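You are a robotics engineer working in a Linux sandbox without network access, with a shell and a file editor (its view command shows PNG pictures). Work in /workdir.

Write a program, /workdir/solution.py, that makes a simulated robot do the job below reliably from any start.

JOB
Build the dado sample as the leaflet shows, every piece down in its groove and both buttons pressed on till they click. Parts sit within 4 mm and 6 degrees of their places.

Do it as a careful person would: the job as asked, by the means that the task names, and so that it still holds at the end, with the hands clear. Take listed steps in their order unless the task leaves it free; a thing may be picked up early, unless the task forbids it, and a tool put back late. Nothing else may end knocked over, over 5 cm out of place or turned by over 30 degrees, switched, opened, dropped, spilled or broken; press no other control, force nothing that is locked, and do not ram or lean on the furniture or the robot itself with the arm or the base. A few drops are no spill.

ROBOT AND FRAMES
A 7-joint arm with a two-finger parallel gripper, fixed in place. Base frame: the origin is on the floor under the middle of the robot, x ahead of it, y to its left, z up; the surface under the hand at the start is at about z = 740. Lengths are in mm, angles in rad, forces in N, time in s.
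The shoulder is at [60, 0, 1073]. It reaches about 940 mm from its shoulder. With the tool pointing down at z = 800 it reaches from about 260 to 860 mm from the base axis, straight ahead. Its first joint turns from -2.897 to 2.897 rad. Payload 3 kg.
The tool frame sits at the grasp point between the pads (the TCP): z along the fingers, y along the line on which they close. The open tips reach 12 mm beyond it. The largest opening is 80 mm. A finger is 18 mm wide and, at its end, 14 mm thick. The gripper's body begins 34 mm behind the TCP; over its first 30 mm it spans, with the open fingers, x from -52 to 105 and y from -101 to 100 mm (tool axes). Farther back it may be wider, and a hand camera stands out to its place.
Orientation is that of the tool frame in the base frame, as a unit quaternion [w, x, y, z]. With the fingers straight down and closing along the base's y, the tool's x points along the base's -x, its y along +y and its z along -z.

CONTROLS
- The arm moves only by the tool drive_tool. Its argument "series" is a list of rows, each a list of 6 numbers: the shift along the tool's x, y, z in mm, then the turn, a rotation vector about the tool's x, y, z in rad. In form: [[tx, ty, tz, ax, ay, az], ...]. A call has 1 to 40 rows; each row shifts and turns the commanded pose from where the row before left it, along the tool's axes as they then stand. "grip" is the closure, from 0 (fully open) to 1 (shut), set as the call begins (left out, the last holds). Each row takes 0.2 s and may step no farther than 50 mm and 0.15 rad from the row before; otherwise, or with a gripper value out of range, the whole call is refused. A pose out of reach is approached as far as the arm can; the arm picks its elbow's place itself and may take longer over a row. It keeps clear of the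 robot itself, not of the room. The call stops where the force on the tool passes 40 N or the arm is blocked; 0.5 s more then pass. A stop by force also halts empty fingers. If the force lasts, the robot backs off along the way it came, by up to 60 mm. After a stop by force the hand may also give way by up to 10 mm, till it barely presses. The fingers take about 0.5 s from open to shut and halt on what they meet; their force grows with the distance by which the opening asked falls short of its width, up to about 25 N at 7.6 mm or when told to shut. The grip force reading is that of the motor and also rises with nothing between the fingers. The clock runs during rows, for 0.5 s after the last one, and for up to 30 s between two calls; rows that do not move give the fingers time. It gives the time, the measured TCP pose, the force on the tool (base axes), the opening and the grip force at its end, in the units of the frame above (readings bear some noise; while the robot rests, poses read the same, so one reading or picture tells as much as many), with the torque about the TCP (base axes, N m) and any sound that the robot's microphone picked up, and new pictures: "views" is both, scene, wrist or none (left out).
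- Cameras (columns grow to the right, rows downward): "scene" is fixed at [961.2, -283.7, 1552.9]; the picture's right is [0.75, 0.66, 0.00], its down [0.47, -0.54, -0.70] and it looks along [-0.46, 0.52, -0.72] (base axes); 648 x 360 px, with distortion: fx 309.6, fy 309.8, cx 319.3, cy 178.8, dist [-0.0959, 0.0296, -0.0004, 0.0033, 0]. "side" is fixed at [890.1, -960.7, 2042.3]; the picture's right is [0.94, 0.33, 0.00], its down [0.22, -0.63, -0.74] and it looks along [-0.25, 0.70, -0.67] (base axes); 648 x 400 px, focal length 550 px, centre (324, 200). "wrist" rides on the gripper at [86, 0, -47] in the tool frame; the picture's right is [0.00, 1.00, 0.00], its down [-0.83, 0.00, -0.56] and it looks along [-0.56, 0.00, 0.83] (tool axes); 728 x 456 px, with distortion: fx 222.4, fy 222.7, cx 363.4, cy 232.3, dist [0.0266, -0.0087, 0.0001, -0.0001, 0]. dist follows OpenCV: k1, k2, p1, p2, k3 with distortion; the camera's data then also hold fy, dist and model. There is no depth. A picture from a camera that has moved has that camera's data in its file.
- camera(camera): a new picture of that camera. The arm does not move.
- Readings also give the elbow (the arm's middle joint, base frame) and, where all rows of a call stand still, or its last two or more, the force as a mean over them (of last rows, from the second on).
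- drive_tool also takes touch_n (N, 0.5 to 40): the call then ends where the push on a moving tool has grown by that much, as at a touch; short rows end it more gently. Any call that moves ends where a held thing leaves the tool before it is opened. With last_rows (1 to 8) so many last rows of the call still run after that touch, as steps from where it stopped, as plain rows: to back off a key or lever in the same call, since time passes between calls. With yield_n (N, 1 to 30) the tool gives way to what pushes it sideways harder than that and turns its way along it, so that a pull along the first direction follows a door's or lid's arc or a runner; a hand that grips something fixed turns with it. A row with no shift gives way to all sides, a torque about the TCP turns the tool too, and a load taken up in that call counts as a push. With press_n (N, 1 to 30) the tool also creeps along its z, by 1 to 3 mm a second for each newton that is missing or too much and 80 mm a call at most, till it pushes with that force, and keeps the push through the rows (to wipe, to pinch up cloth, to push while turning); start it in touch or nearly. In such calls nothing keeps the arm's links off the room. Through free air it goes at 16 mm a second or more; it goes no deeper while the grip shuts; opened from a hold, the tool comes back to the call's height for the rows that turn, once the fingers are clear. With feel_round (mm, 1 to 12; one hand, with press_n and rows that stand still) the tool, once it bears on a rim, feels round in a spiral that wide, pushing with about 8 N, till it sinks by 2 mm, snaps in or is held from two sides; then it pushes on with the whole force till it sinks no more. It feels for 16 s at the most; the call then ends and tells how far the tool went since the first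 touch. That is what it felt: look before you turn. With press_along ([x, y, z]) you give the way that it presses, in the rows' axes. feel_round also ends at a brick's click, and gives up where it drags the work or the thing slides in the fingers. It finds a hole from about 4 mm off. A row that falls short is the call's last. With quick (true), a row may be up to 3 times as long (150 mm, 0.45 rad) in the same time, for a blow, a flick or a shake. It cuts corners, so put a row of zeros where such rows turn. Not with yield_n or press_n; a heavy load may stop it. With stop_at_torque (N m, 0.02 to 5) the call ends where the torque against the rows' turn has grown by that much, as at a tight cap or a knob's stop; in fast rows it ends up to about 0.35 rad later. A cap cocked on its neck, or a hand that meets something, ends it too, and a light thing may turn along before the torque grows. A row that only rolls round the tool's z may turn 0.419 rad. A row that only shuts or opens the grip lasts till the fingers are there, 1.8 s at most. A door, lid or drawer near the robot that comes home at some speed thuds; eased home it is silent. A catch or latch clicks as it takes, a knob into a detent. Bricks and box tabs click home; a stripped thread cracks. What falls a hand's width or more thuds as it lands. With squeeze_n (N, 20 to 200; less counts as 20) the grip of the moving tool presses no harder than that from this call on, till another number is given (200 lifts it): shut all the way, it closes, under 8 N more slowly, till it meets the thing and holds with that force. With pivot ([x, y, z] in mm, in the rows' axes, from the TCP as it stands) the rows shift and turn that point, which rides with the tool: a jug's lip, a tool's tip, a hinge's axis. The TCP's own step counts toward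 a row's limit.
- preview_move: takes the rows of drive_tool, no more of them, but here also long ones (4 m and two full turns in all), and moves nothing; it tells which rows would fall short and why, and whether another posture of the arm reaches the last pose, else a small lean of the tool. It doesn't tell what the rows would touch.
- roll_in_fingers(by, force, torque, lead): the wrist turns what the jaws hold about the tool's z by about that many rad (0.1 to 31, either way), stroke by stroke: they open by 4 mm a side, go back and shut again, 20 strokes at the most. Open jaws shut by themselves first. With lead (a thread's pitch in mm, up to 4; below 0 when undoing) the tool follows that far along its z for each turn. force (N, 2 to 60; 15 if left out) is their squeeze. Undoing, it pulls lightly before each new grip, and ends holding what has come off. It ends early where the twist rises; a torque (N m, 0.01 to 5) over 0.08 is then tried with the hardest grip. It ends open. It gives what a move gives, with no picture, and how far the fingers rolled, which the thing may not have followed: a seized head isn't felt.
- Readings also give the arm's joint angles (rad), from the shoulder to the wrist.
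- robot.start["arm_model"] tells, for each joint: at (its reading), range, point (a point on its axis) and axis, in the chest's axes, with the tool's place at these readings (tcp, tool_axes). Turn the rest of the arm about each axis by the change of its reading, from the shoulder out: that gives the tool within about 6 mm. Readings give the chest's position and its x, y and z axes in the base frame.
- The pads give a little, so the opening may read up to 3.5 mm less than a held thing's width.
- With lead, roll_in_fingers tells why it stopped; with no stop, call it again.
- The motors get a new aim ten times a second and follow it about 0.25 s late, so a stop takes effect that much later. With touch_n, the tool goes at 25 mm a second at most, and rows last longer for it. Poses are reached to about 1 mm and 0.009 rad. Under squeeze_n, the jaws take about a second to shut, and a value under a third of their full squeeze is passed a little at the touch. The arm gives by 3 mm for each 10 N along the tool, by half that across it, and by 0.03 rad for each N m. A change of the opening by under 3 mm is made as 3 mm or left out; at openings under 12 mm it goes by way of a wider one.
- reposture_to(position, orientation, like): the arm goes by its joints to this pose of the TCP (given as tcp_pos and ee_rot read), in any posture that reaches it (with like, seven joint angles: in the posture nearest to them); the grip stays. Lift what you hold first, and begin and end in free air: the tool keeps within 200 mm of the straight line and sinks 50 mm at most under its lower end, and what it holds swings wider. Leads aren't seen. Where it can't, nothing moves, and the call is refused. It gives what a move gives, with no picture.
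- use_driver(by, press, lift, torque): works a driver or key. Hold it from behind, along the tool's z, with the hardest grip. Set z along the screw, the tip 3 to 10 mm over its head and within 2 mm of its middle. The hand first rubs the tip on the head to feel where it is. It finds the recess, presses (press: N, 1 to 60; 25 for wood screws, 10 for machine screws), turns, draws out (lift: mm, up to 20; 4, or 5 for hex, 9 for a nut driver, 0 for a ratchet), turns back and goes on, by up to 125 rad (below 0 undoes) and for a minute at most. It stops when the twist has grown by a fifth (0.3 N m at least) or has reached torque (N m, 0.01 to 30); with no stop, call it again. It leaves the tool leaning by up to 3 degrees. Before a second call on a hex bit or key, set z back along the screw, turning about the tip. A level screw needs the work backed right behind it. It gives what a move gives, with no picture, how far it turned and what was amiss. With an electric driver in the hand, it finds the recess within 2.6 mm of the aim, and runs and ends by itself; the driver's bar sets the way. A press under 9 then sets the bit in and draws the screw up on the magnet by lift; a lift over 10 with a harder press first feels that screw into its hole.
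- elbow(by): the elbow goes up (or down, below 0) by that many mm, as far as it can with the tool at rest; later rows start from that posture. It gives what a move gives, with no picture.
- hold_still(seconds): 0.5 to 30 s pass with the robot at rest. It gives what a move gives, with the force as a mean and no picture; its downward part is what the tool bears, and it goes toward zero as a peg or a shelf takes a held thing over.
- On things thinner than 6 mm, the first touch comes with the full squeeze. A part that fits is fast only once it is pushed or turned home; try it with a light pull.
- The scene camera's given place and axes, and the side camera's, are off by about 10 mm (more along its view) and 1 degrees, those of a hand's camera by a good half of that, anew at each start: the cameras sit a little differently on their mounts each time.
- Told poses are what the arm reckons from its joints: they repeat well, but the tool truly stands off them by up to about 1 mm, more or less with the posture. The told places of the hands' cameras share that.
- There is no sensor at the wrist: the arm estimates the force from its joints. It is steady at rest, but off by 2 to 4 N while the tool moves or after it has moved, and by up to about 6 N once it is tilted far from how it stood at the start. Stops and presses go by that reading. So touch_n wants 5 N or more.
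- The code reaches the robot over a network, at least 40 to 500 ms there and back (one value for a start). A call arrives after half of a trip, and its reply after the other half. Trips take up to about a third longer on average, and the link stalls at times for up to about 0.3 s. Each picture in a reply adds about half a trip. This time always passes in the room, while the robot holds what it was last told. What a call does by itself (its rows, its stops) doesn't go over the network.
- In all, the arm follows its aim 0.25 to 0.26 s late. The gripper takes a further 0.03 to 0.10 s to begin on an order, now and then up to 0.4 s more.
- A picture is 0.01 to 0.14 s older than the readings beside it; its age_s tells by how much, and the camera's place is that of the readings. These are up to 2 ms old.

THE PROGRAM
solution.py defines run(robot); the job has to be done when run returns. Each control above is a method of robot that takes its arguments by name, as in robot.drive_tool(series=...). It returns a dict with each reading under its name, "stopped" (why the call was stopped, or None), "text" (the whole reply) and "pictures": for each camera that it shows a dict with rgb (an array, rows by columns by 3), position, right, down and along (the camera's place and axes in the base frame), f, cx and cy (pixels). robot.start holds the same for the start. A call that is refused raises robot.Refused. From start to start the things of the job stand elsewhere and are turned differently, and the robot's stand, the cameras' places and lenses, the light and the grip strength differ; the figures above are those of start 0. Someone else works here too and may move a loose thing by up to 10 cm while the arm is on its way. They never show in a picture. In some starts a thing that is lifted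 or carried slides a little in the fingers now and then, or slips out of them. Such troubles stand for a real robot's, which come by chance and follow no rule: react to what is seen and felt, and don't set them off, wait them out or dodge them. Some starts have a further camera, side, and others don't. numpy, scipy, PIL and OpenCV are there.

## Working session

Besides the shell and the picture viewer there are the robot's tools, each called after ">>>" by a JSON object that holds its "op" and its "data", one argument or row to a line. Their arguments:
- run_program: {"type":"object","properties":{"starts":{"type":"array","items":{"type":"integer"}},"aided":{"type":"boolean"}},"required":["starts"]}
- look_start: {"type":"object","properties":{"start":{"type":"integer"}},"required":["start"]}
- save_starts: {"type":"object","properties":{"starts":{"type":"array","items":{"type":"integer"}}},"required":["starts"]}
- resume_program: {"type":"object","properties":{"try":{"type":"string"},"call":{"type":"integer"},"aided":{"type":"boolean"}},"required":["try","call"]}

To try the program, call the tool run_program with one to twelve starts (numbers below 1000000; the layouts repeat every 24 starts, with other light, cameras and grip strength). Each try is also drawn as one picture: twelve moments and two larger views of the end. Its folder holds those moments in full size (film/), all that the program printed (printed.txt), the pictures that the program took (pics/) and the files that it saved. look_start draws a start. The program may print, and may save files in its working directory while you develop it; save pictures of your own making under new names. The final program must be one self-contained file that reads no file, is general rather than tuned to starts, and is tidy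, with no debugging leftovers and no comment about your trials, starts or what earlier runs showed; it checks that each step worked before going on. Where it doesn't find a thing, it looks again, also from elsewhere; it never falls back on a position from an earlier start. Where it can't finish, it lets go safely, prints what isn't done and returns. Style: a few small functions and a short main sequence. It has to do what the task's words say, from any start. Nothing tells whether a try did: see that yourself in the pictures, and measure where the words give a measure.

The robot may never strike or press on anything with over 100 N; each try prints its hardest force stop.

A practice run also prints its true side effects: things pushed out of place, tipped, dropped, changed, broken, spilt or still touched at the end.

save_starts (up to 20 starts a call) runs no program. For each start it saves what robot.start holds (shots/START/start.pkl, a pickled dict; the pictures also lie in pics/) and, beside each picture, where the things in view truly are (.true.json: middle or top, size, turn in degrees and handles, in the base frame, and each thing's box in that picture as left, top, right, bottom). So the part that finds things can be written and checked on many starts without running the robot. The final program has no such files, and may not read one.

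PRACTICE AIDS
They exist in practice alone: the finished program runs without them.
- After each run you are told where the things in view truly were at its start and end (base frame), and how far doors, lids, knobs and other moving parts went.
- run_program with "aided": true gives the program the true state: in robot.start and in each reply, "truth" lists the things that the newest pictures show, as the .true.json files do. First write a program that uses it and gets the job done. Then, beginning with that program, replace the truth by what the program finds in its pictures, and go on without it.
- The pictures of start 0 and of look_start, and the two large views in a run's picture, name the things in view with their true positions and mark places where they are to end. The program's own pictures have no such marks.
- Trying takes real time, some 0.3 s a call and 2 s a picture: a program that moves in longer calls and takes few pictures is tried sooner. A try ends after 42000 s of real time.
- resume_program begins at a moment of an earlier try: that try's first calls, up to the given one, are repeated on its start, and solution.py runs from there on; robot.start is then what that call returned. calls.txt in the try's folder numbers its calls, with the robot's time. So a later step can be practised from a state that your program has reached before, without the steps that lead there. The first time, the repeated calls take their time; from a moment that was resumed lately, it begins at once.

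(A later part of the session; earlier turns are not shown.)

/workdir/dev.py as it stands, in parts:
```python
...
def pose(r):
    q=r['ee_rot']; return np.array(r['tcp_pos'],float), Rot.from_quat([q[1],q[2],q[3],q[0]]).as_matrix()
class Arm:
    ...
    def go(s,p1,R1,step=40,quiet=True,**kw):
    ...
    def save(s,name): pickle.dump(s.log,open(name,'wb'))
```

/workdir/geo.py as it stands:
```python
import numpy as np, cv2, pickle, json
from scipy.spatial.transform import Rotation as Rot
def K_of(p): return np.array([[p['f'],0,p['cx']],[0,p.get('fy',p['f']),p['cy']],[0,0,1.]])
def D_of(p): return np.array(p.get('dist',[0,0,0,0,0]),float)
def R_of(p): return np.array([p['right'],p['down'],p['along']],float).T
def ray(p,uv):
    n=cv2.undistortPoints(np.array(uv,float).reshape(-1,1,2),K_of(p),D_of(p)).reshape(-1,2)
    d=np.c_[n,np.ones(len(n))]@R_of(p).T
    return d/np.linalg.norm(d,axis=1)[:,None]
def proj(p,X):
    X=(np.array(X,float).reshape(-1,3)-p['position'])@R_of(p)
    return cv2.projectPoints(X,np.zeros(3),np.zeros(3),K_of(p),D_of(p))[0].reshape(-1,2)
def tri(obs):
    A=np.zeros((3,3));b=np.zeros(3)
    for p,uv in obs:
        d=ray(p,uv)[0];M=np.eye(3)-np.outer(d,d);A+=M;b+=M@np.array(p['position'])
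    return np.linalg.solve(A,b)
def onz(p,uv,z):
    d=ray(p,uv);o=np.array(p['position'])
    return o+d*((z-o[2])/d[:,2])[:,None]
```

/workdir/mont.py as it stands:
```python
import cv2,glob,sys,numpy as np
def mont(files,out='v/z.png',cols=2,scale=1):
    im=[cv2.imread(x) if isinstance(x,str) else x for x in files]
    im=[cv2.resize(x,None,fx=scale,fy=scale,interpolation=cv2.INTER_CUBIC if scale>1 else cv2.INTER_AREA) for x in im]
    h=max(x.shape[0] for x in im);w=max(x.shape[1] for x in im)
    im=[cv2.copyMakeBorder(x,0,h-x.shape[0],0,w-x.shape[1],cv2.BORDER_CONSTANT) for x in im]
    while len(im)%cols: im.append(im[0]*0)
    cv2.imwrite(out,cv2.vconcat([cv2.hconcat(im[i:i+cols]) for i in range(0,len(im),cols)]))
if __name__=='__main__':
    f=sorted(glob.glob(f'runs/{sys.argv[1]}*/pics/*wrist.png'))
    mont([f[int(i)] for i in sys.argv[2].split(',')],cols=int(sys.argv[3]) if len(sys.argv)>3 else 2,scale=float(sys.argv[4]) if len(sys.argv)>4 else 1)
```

View /workdir/v/z.png

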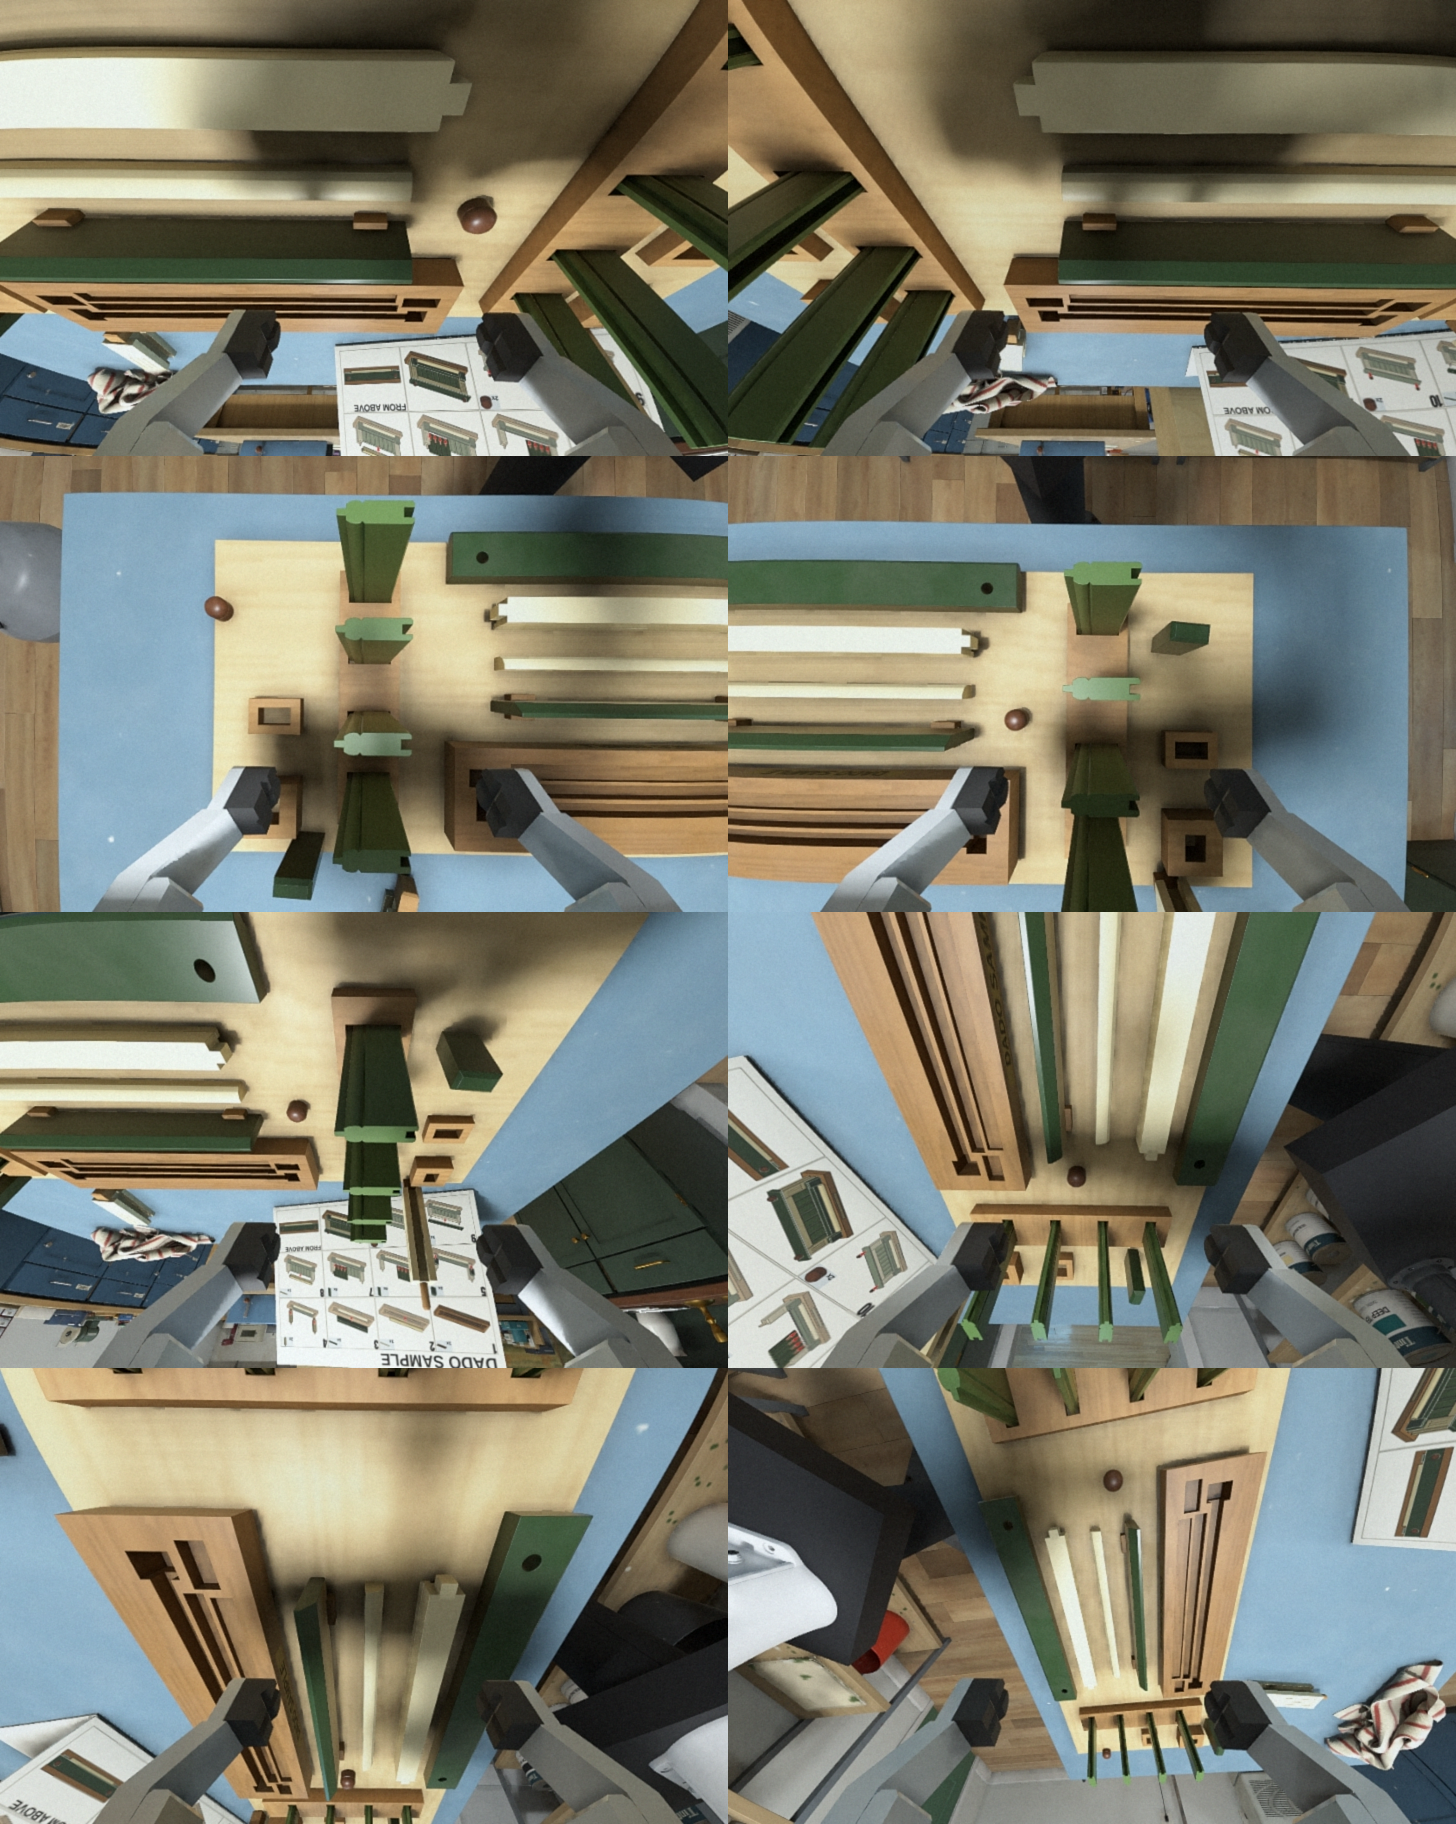

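```bash
cd /workdir
cat > ba.py <<'E'
import sys,pickle,numpy as np,cv2
from geo import *
from dev import pose
from scipy.optimize import least_squares
def load(run):
    import glob
    return pickle.load(open(glob.glob(f'runs/{run}*/log.pkl')[0],'rb'))
def calib(log,verbose=True):
    sift=cv2.SIFT_create(contrastThreshold=0.015)
    F=[]
    for r in log:
        p=r['pictures']['wrist'];g=cv2.cvtColor(p['rgb'],cv2.COLOR_RGB2GRAY)
        k,d=sift.detectAndCompute(g,None)
        uv=np.array([x.pt for x in k])-0.25
        n=cv2.undistortPointsIter(uv.reshape(-1,1,2),K_of(p),D_of(p),None,None,(3,50,1e-6)).reshape(-1,2)
        ok=np.linalg.norm(n,axis=1)<1.5
        F.append((np.c_[n,np.ones(len(n))][ok],d[ok],uv[ok]))
    P=[pose(r) for r in log]
    p0=log[0]['pictures']['wrist']
    cp=P[0][1].T@(p0['position']-P[0][0]);cR=P[0][1].T@R_of(p0)
    M=[]
    bf=cv2.BFMatcher()
    for i in range(len(log)):
        for j in range(i):
            if np.linalg.norm(P[i][0]-P[j][0])<20: continue
            for a,b in bf.knnMatch(F[i][1],F[j][1],k=2):
                if a.distance<0.7*b.distance and np.linalg.norm(F[i][2][a.queryIdx]-F[j][2][a.trainIdx])>4:
                    M.append((i,j,*F[i][0][a.queryIdx],*F[j][0][a.trainIdx]))
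    M=np.array(M);I=M[:,0].astype(int);J=M[:,1].astype(int)
    Ps=np.array([p for p,R in P]);Rs=np.array([R for p,R in P])
    def res(x):
        c=Ps+Rs@(cp+x[:3]);C=Rs@cR@Rot.from_rotvec(x[3:6]).as_matrix()
        a=np.einsum('nij,nj->ni',C[I],M[:,2:5]);b=np.einsum('nij,nj->ni',C[J],M[:,5:8])
        t=c[I]-c[J]
        e=np.einsum('ni,ni->n',np.cross(a,b),t)
        la=np.einsum('nji,nj->ni',C[I],np.cross(b,t))[:,:2];lb=np.einsum('nji,nj->ni',C[J],np.cross(t,a))[:,:2]
        return 222*e/np.sqrt((la**2).sum(1)+(lb**2).sum(1))
    x=np.zeros(6)
    for s in [5,2,1,.5,.3]:
        x=least_squares(res,x,loss='cauchy',f_scale=s,x_scale=[1,1,1,.005,.005,.005]).x
    r=res(x)
    if verbose: print(len(M),(abs(r)<1).sum(),np.median(abs(r)),x.round(4),(cp+x[:3]).round(2))
    return cp+x[:3],cR@Rot.from_rotvec(x[3:6]).as_matrix()
if __name__=='__main__':
    log=load(sys.argv[1]); calib(log); calib(log[::2]); calib(log[1::2])
    for r in log[:6]:
        p,R=pose(r);w=r['pictures']['wrist'];print((R.T@(w['position']-p)).round(2),Rot.from_matrix(R.T@R_of(w)).as_rotvec().round(4),r['ee_rot'])
E
time python3 ba.py 005
```

```text
4327 200 71.14562764269313 [ 1.64100e+01 -1.22470e+01 -4.30762e+01 -5.80000e-03  9.50000e-03
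 -7.60000e-03] [103.16 -11.73 -90.22]
1026 62 71.4571215581773 [ 1.79062e+01 -1.21165e+01 -4.31712e+01  1.00000e-04  5.00000e-04
 -1.01000e-02] [104.66 -11.6  -90.31]
1050 102 86.34396920306091 [-8.1585e+00 -5.7585e+00  2.6269e+00  3.9000e-03 -6.4000e-03 -1.1300e-02] [ 78.93  -5.48 -44.3 ]
[ 86.75   0.52 -47.14] [-0.4676 -0.4665  1.521 ] [-0.273, -0.366, 0.882, -0.113]
[ 87.09   0.28 -46.93] [-0.4694 -0.4679  1.5218] [-0.27, -0.367, 0.883, -0.112]
[ 86.72   0.27 -46.69] [-0.4682 -0.4657  1.5201] [-0.272, -0.366, 0.883, -0.113]
[ 86.48   0.27 -47.09] [-0.4681 -0.4655  1.5201] [-0.272, -0.366, 0.883, -0.113]
[ 86.7    0.45 -47.18] [-0.467  -0.4681  1.5195] [-0.273, -0.366, 0.882, -0.113]
[ 86.86   0.63 -46.71] [-0.4678 -0.469   1.52  ] [-0.271, -0.367, 0.883, -0.113]
real	0m8.222s
user	0m9.523s
sys	0m0.778s
```

```bash
cd /workdir; cat > ba.py <<'E'
import sys,pickle,numpy as np,cv2,glob
from geo import *
from scipy.optimize import least_squares
def load(run):
    return pickle.load(open(glob.glob(f'runs/{run}*/log.pkl')[0],'rb'))
def ortho(R): return Rot.from_matrix(R).as_matrix()
def calib(pics,verbose=True):
    sift=cv2.SIFT_create(contrastThreshold=0.01)
    F=[]
    for p in pics:
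        g=cv2.cvtColor(p['rgb'],cv2.COLOR_RGB2GRAY)
        k,d=sift.detectAndCompute(g,None)
        uv=np.array([x.pt for x in k])-0.25
        n=cv2.undistortPointsIter(uv.reshape(-1,1,2),K_of(p),D_of(p),None,None,(3,50,1e-6)).reshape(-1,2)
        ok=np.linalg.norm(n,axis=1)<1.5
        F.append((np.c_[n,np.ones(len(n))][ok],d[ok],uv[ok]))
    Ps=np.array([p['position'] for p in pics]);Rs=np.array([ortho(R_of(p)) for p in pics])
    M=[]
    bf=cv2.BFMatcher()
    for i in range(len(pics)):
        for j in range(i):
            if np.linalg.norm(Ps[i]-Ps[j])<20: continue
            back=[m.trainIdx for m in bf.match(F[j][1],F[i][1])]
            for a,b in bf.knnMatch(F[i][1],F[j][1],k=2):
                if a.distance<0.75*b.distance and back[a.trainIdx]==a.queryIdx and np.linalg.norm(F[i][2][a.queryIdx]-F[j][2][a.trainIdx])>4:
                    M.append((i,j,*F[i][0][a.queryIdx],*F[j][0][a.trainIdx]))
    M=np.array(M)
    def res(x,M):
        I=M[:,0].astype(int);J=M[:,1].astype(int)
        c=Ps+Rs@x[:3];C=Rs@Rot.from_rotvec(x[3:6]).as_matrix()
        a=np.einsum('nij,nj->ni',C[I],M[:,2:5]);b=np.einsum('nij,nj->ni',C[J],M[:,5:8])
        t=c[I]-c[J]
        e=np.einsum('ni,ni->n',np.cross(a,b),t)
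        la=np.einsum('nji,nj->ni',C[I],np.cross(b,t))[:,:2];lb=np.einsum('nji,nj->ni',C[J],np.cross(t,a))[:,:2]
        return 222*e/np.sqrt((la**2).sum(1)+(lb**2).sum(1))
    x=np.zeros(6)
    for s in [5,2,1,.5,.3]:
        Mk=M[abs(res(x,M))<4*s]
        x=least_squares(res,x,args=(Mk,),loss='cauchy',f_scale=s,x_scale=[1,1,1,.005,.005,.005]).x
    r=res(x,M)
    if verbose: print(len(M),(abs(r)<1).sum(),np.median(abs(res(x,Mk))),x.round(4))
    return x
def corrected(p,x):
    q=dict(p);R=ortho(R_of(p));q['position']=p['position']+R@x[:3];R=R@Rot.from_rotvec(x[3:6]).as_matrix()
    q['right'],q['down'],q['along']=R.T
    return q
if __name__=='__main__':
    np.set_printoptions(suppress=True)
    pics=[r['pictures']['wrist'] for a in sys.argv[1:] for r in load(a)]; calib(pics); calib(pics[::2]); calib(pics[1::2])
E
time python3 ba.py 005
```

```text
5701 507 0.33012351519874206 [-5.6286  3.0076  7.5051  0.0019 -0.0041 -0.0093]
1326 101 0.42682273170099355 [-6.4839  3.1282  2.2626  0.0008 -0.0026 -0.0098]
1367 119 0.23495169251642672 [-5.62    3.3023  8.1547  0.0037 -0.0052 -0.0087]
real	0m14.183s
user	0m18.917s
sys	0m0.688s
```

```bash
cd /workdir; cat > rect.py <<'E'
from ba import *
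from mont import mont
X0=np.array([-5.6,3.1,7.6,.0025,-.0045,-.009])
O=np.array([514.8,302.6,0]);U=np.array([1,-1,0])/2**.5;V=np.array([1,1,0])/2**.5;Z=np.array([0,0,1.])
def rect(p,o,e1,e2,r1,r2,s,grid=10,gain=1,gamma=1):
    a=np.arange(r1[0],r1[1],1/s);b=np.arange(r2[1],r2[0],-1/s)
    A,B=np.meshgrid(a,b)
    uv=proj(p,o+A.reshape(-1,1)*e1+B.reshape(-1,1)*e2).reshape(*A.shape,2).astype(np.float32)
    im=cv2.remap(np.ascontiguousarray(p['rgb'][:,:,::-1]),uv[...,0],uv[...,1],cv2.INTER_CUBIC)
    im=np.clip(255*(im/255.)**gamma*gain,0,255).astype(np.uint8)
    for x in np.arange(np.ceil(r1[0]/grid)*grid,r1[1],grid):
        cv2.putText(im,'%g'%x,(int((x-r1[0])*s)-10,12),0,.4,(255,255,0))
        for y in np.arange(np.ceil(r2[0]/grid)*grid,r2[1],grid):
            cv2.circle(im,(int(round((x-r1[0])*s)),int(round((r2[1]-y)*s))),1,(255,255,0),-1)
    for y in np.arange(np.ceil(r2[0]/grid)*grid,r2[1],grid): cv2.putText(im,'%g'%y,(0,int((r2[1]-y)*s)+4),0,.4,(255,255,0))
    return im
E
python3 -c "
from rect import *
P=[corrected(r['pictures']['wrist'],X0) for r in load('005')]
z=778
mont([rect(P[i],O+z*Z,U,V,r,(15,125),6) for i,r in [(2,(-195,-85)),(4,(85,195)),(1,(-195,-85)),(1,(85,195))]])
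"
```

```text
(no output)
```

View /workdir/v/z.png

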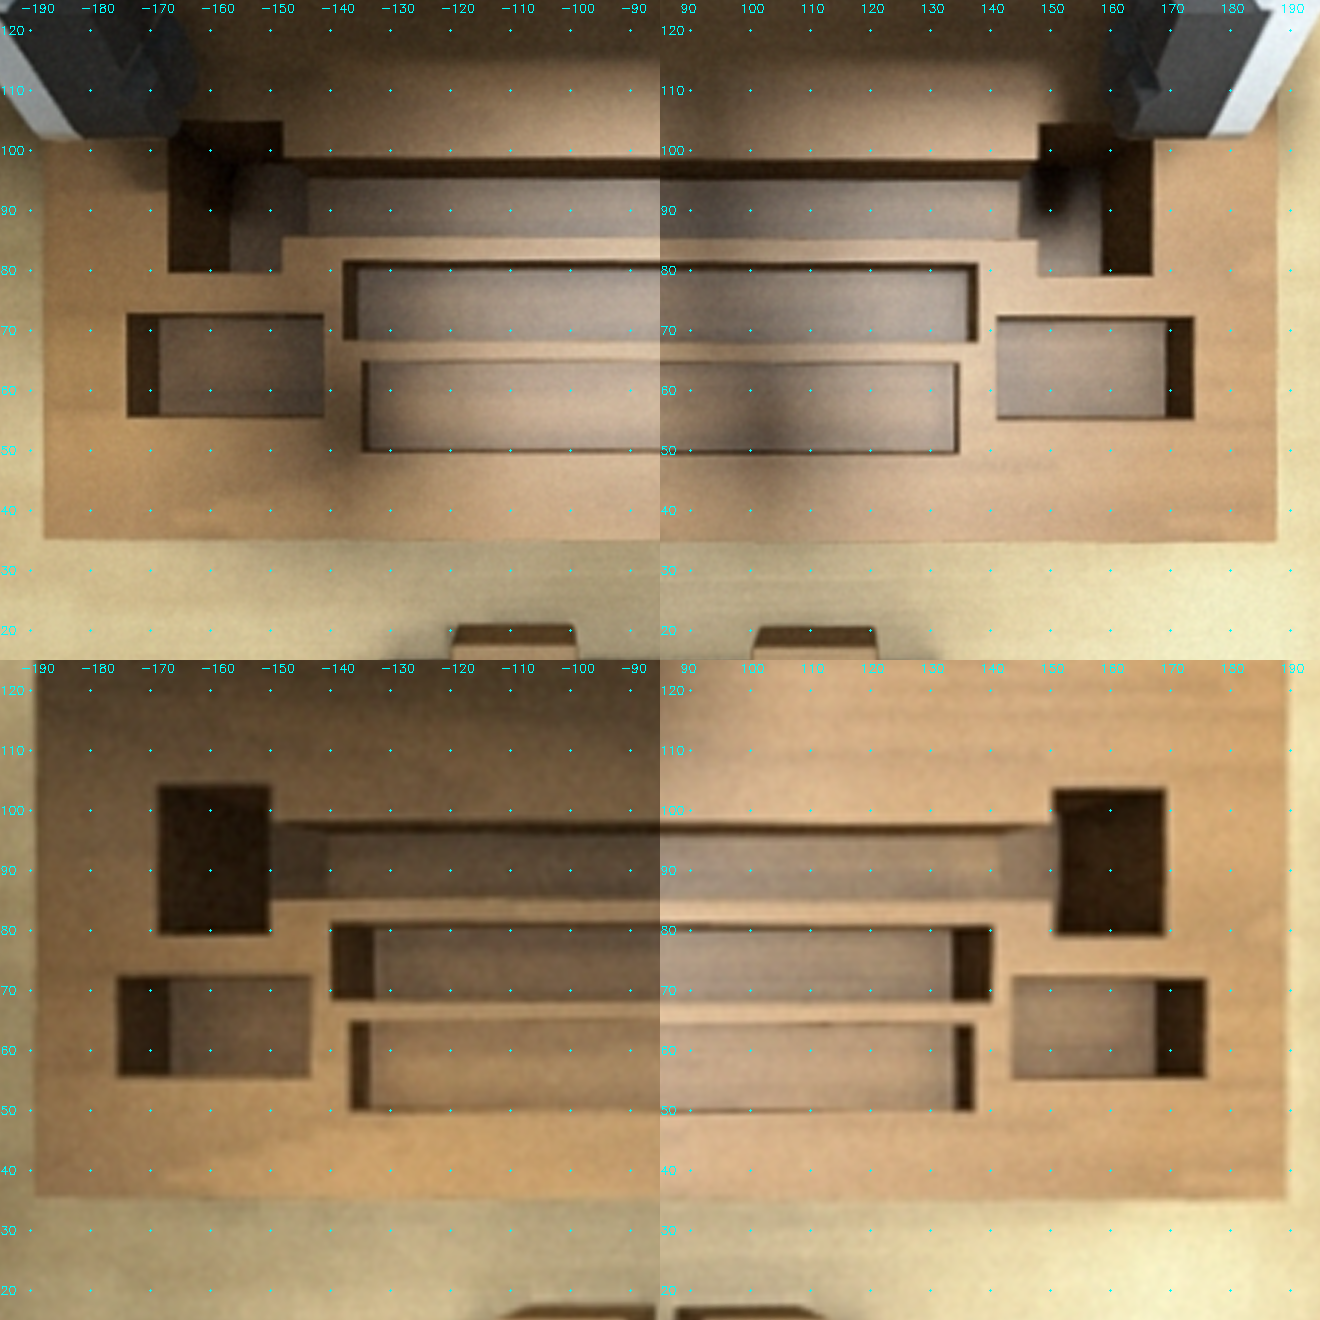

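```bash
cd /workdir
cat dev.py > solution.py; cat >> solution.py <<'E'
def run(robot):
    A=Arm(robot)
    p,R=pose(A.r)
    r=robot.preview_move(series=[[0,0,-100,0,0,0],[0,0,0,0,0,3.0],[-900,0,0,0,0,0]]); print({k:v for k,v in r.items()})
    r=robot.preview_move(series=[[0,0,-100,0,0,0],[0,0,0,0,0,-1.0]]); print({k:v for k,v in r.items()})
    for i in range(3):
        r=robot.drive_tool(series=[[0,0,-20,0,0,0]]); print(r['tcp_pos'],r['ee_rot'],r['t'])
    for i in range(3):
        r=robot.drive_tool(series=[[0.1,0,0,0,0,0]]); print(r['tcp_pos'],r['ee_rot'],r['t'])
    r=robot.drive_tool(series=[[-40,0,0,0,0,0.1]]*3); print(r['tcp_pos'],r['ee_rot'],r['t'])
    r=robot.drive_tool(series=[[0,0,0,0,0,-0.1],[40,0,0,0,0,0]]*3); print(r['tcp_pos'],r['ee_rot'],r['t'])
    r=robot.hold_still(seconds=1); print(r['tcp_pos'],r['ee_rot'],r['t'])
    print({k:v for k,v in r.items()})
    A.r=r
    s=robot.start['pictures']['scene']
    tgt=np.array(s['position'])+np.array(s['along'])*330+np.array(s['down'])*60
    print(tgt)
    A.go([500,150,1200],R)
    for yaw in [0,0.8,1.57,-0.8,-1.57,-2.4]:
        A.go(tgt,R@Rot.from_rotvec([0,0,yaw]).as_matrix(),views='scene',quiet=False)
    A.go(tgt,R,quiet=False)
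    for yaw in [0,0.8,1.57]:
        A.go(tgt+[0,0,30],Rot.from_rotvec([-0.9,0,0]).as_matrix()@R@Rot.from_rotvec([0,0,yaw]).as_matrix(),views='scene',quiet=False)
    print(A.r['text'])
    A.save('log.pkl')
E
```

```text
(no output)
```

>>> {"op": "run_program", "data": {
  "starts": [3]
}}

```text
start 3: the program ran to its end; ended at 51 s after 22 calls; force stops 0; side effects: none; picture: runs/006_start3/film.png
truly, at the start (base frame, mm): beadboard middle [216.0, 449.0, 813.0], turned -45.0 degrees; beadboard middle [258.0, 491.0, 813.0], turned -45.0 degrees; beadboard middle [301.0, 534.0, 813.0], turned -45.0 degrees; beadboard middle [343.0, 576.0, 813.0], turned -45.0 degrees; fluted post middle [151.0, 504.0, 841.0], turned 94.0 degrees; plinth block middle [402.0, 624.0, 783.0], turned -144.0 degrees; beadboard middle [590.0, 74.0, 813.0], turned -45.0 degrees; beadboard middle [633.0, 117.0, 813.0], turned -45.0 degrees; beadboard middle [675.0, 159.0, 813.0], turned -45.0 degrees; beadboard middle [718.0, 202.0, 813.0], turned -45.0 degrees; fluted post middle [791.0, 200.0, 841.0], turned 27.0 degrees; plinth block middle [584.0, 173.0, 783.0], turned 33.0 degrees; skirting board middle [479.0, 338.0, 776.0], turned -45.0 degrees; shoe moulding middle [448.0, 307.0, 761.0], turned -45.0 degrees; grooved top rail middle [414.0, 273.0, 766.0], turned -45.0 degrees; chair rail middle [373.0, 231.0, 761.0], turned -45.0 degrees
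truly, at the end (base frame, mm): beadboard middle [216.0, 449.0, 813.0], turned -45.0 degrees; beadboard middle [258.0, 491.0, 813.0], turned -45.0 degrees; beadboard middle [301.0, 534.0, 813.0], turned -45.0 degrees; beadboard middle [343.0, 576.0, 813.0], turned -45.0 degrees; fluted post middle [151.0, 504.0, 841.0], turned 94.0 degrees; plinth block middle [402.0, 624.0, 783.0], turned -144.0 degrees; beadboard middle [590.0, 74.0, 813.0], turned -45.0 degrees; beadboard middle [633.0, 117.0, 813.0], turned -45.0 degrees; beadboard middle [675.0, 159.0, 813.0], turned -45.0 degrees; beadboard middle [718.0, 202.0, 813.0], turned -45.0 degrees; fluted post middle [791.0, 200.0, 841.0], turned 27.0 degrees; plinth block middle [584.0, 173.0, 783.0], turned 33.0 degrees; skirting board middle [479.0, 338.0, 776.0], turned -45.0 degrees; shoe moulding middle [448.0, 307.0, 761.0], turned -45.0 degrees; grooved top rail middle [414.0, 273.0, 766.0], turned -45.0 degrees; chair rail middle [373.0, 231.0, 761.0], turned -45.0 degrees
.2] [-0.001, 0.149, 0.989, -0.002] 9.0
[336.8, 445.3, 1161.8] [0.001, 0.001, 1.0, -0.001] 11.1
[337.0, 445.5, 1161.8] [0.0, 0.001, 1.0, -0.001] 13.0
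{'stopped': None, 'text': 't: 13.0\ntcp_pos: [337.0, 445.5, 1161.8]\nee_rot: [0.0, 0.001, 1.0, -0.001]\nft_force: [-1.3, -0.7, 0.7]\nmean force: [-1.37, -0.63, 0.66]\nmoment: [0.15, 0.02, 0.04]\ngripper_width: 80.0\ngripper_force: 0.1\njoint angles: [0.958, -0.117, 0.054, 1.969, 0.005, 1.292, 1.011]\nelbow: [82.1, 38.9, 1395.8]\nchest position: [-0.1, -0.1, 1072.9]\nchest axes: [[1.0, 0.0, 0.0], [0.0, 1.0, 0.0], [0.0, 0.0, 1.0]]', 't': 13.0, 'tcp_pos': [337.0, 445.5, 1161.8], 'ee_rot': [0.0, 0.001, 1.0, -0.001], 'ft_force': [-1.3, -0.7, 0.7], 'mean force': [-1.37, -0.63, 0.66], 'moment': [0.15, 0.02, 0.04], 'gripper_width': 80.0, 'gripper_force': 0.1, 'joint angles': [0.958, -0.117, 0.054, 1.969, 0.005, 1.292, 1.011], 'elbow': [82.1, 38.9, 1395.8], 'chest position': [-0.1, -0.1, 1072.9], 'chest axes': [[1.0, 0.0, 0.0], [0.0, 1.0, 0.0], [0.0, 0.0, 1.0]], 'pictures': {}}
[ 480.739 -212.344 1241.973]
go [ 480.7 -212.3 1242. ] err [0.4 0.6 0. ] [ 0.002  0.004 -0.002] None 19.9 [-1.2, -0.6, 0.5]
go [ 480.7 -212.3 1242. ] err [0.4 0.1 0.4] [ 0.0014 -0.0043  0.0011] None 22.8 [-1.3, -1.9, 0.0]
go [ 480.7 -212.3 1242. ] err [-0.2 -0.1 -0.2] [-0.0037  0.0048 -0.0006] None 25.7 [0.8, -1.2, 0.4]
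go [ 480.7 -212.3 1242. ] err [ 0.1 -0.4 -0.4] [-0.0044  0.0036 -0.0037] None 30.8 [0.0, -1.8, 0.6]
go [ 480.7 -212.3 1242. ] err [0.4 0.4 0.5] [-0.0034 -0.0006 -0.0008] None 33.7 [-1.2, -0.5, 0.3]
go [ 480.7 -212.3 1242. ] err [-0.7 -0.6 -0.7] [-0.0014  0.0042  0.0057] None 36.6 [-0.2, -1.1, 0.7]
go [ 480.7 -212.3 1242. ] err [ 0.5  0.1 -0.3] [ 0.002 -0.002 -0.006] None 42.0 [-0.1, -1.1, 1.0]
go [ 480.7 -212.3 1272. ] err [ 0.1  0.4 -0.5] [-0.0016 -0.0033 -0.0019] None 44.9 [0.7, -1.9, 2.0]
go [ 480.7 -212.3 1272. ] err [-1.  -0.6  0.1] [0.0063 0.006  0.0056] None 47.8 [1.1, -1.0, 2.0]
go [ 480.7 -212.3 1272. ] err [0.7 0.5 0.4] [-0.0043 -0.0025  0.0007] None 50.8 [1.3, -1.1, 3.3]
t: 50.8
tcp_pos: [481.4, -211.8, 1272.4]
ee_rot: [0.311, 0.635, 0.637, -0.307]
ft_force: [1.3, -1.1, 3.3]
mean force: [1.2, -1.1, 2.94]
moment: [0.4, 0.1, -0.21]
gripper_width: 80.0
gripper_force: 0.1
joint angles: [0.243, -0.452, -0.307, 2.171, -1.047, 1.454, 1.693]
elbow: [1.0, -39.9, 1392.1]
joints allow a turn about the tool's z of: [0.349, -5.411]
chest position: [-0.1, -0.1, 1072.9]
chest axes: [[1.0, 0.0, 0.0], [0.0, 1.0, 0.0], [0.0, 0.0, 1.0]]
```

```bash
cd /workdir; head -10 runs/006_start3/printed.txt | cut -c1-900; python3 -c "
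from mont import *
f=sorted(glob.glob('runs/006*/pics/*scene.png'))[1:]
mont([cv2.imread(x)[0:300,120:520] for x in f],cols=3,scale=1.25)"
```

```text
{'stopped': None, 'text': 'would fall short: row 2, 3 (row 2: joint 2, 7 at its end (1 is at the shoulder); short by 0.0 mm and 1.065 rad; another posture of the arm reaches the last pose)', 'would fall short': 'row 2, 3 (row 2: joint 2, 7 at its end (1 is at the shoulder); short by 0.0 mm and 1.065 rad; another posture of the arm reaches the last pose)', 'pictures': {}}
{'stopped': None, 'text': 'every row is in reach', 'every row is in reach': '', 'pictures': {}}
[337.9, 446.0, 1121.9] [0.001, 0.0, 1.0, -0.001] 1.8
[337.7, 445.6, 1142.3] [0.001, 0.0, 1.0, -0.001] 2.9
[337.7, 445.4, 1161.7] [0.001, 0.0, 1.0, -0.001] 4.0
[337.7, 445.4, 1161.7] [0.001, 0.0, 1.0, -0.001] 5.2
[337.7, 445.4, 1161.7] [0.001, 0.0, 1.0, -0.001] 6.3
[337.7, 445.3, 1161.7] [0.001, 0.0, 1.0, -0.001] 7.5
[456.5, 434.1, 1162.2] [-0.001, 0.149, 0.989, -0.002] 9.0
[336.8, 445.3, 1161.8] [0.001, 0.001, 1.0, -0.001] 11.1
```

View /workdir/v/z.png

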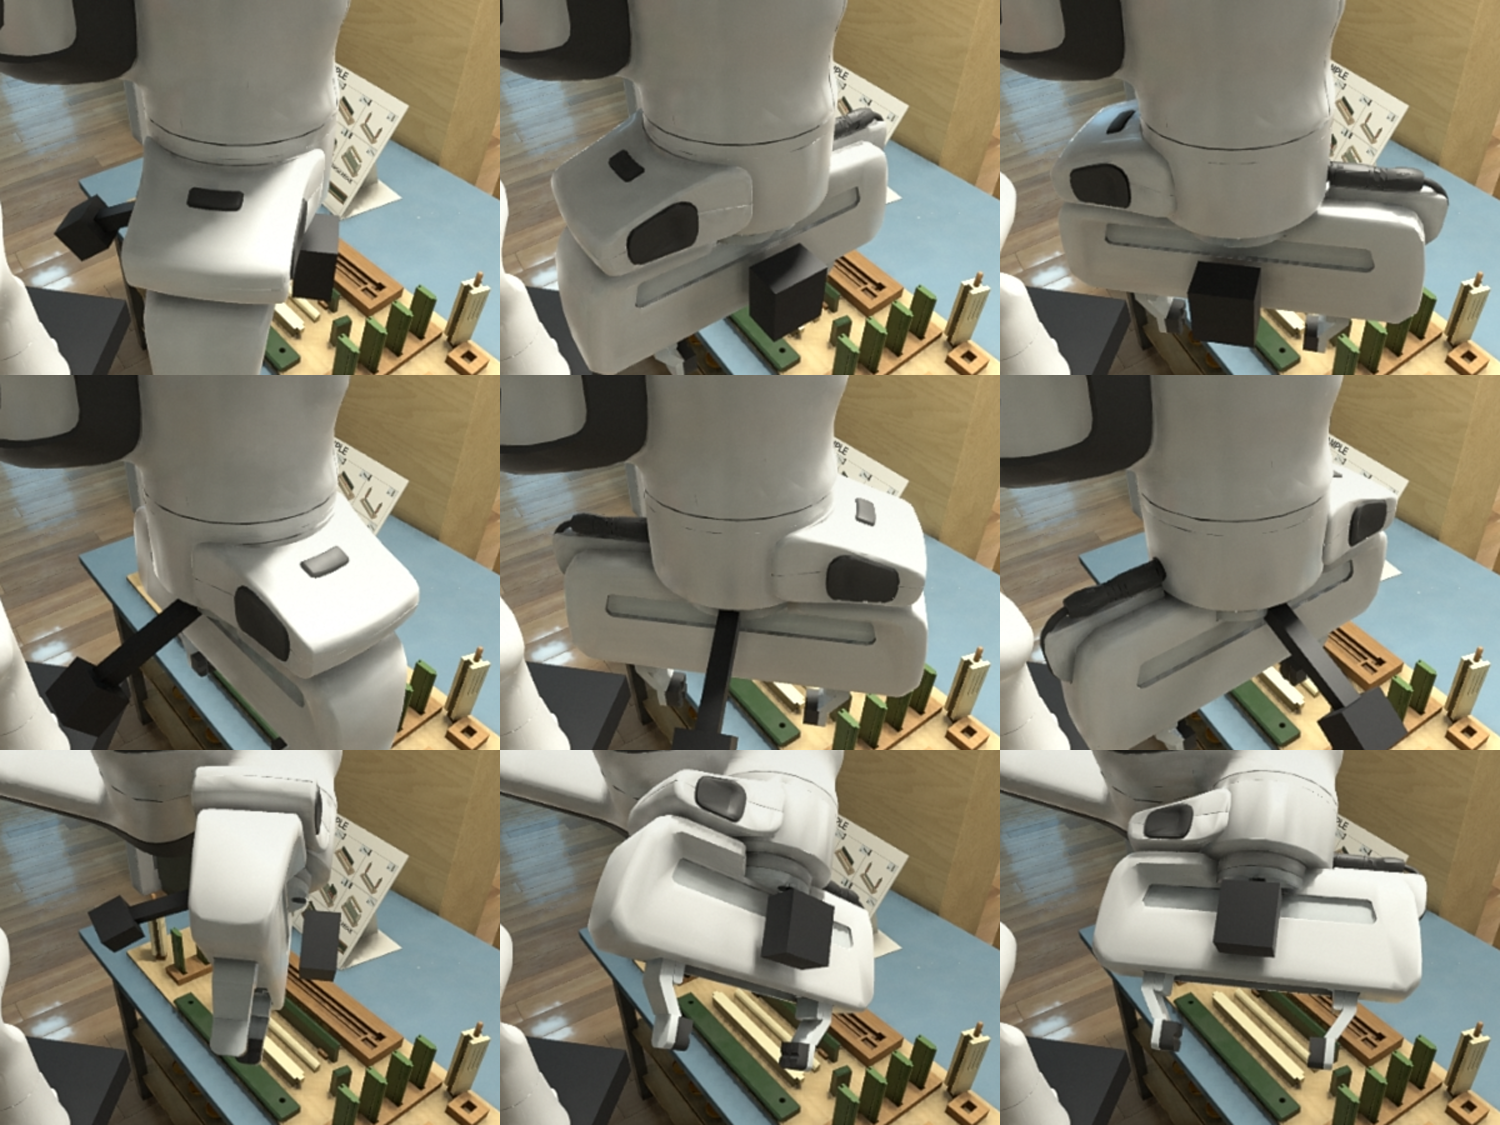

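```bash
cd /workdir
cat > handfit.py <<'E'
from ba import *
from dev import pose
from mont import mont
import itertools
log=load('006')
boxes=[(-21,21,-102,102,-60,-34),(-32,32,-102,102,-100,-60),(-52,-32,-16,16,-82,-42),(73,106,-13,13,-75,-44),(30,90,-5,5,-105,-60),(-9,9,40,54,-6,12),(-9,9,-54,-40,-6,12),(-10,10,48,66,-34,-6),(-10,10,-66,-48,-34,-6),(-44,44,-44,44,-160,-105),(-32,32,-100,0,-135,-105)]
def draw(im,p,P,R,s,off):
    for b in boxes:
        C=np.array(list(itertools.product(b[0:2],b[2:4],b[4:6])),float)
        uv=(proj(p,P+C@R.T)-off+.5)*s
        for i in range(8):
            for k in (1,2,4):
                if not i&k: cv2.line(im,tuple(uv[i].astype(int)),tuple(uv[i|k].astype(int)),(0,0,255),1)
def show(x,idx):
    out=[]
    for i in idx:
        r=log[i];p=corrected(r['pictures']['scene'],x);P,R=pose(r)
        im=cv2.resize(np.ascontiguousarray(p['rgb'][0:280,150:490,::-1]),None,fx=2.2,fy=2.2,interpolation=cv2.INTER_CUBIC)
        draw(im,p,P,R,2.2,np.array([150,0]));out.append(im)
    mont(out)
if __name__=='__main__':
    show(np.array(eval(sys.argv[1]),float),[0,4,6,8])
E
python3 handfit.py "[0,0,0,0,0,0]"
```

```text
(no output)
```

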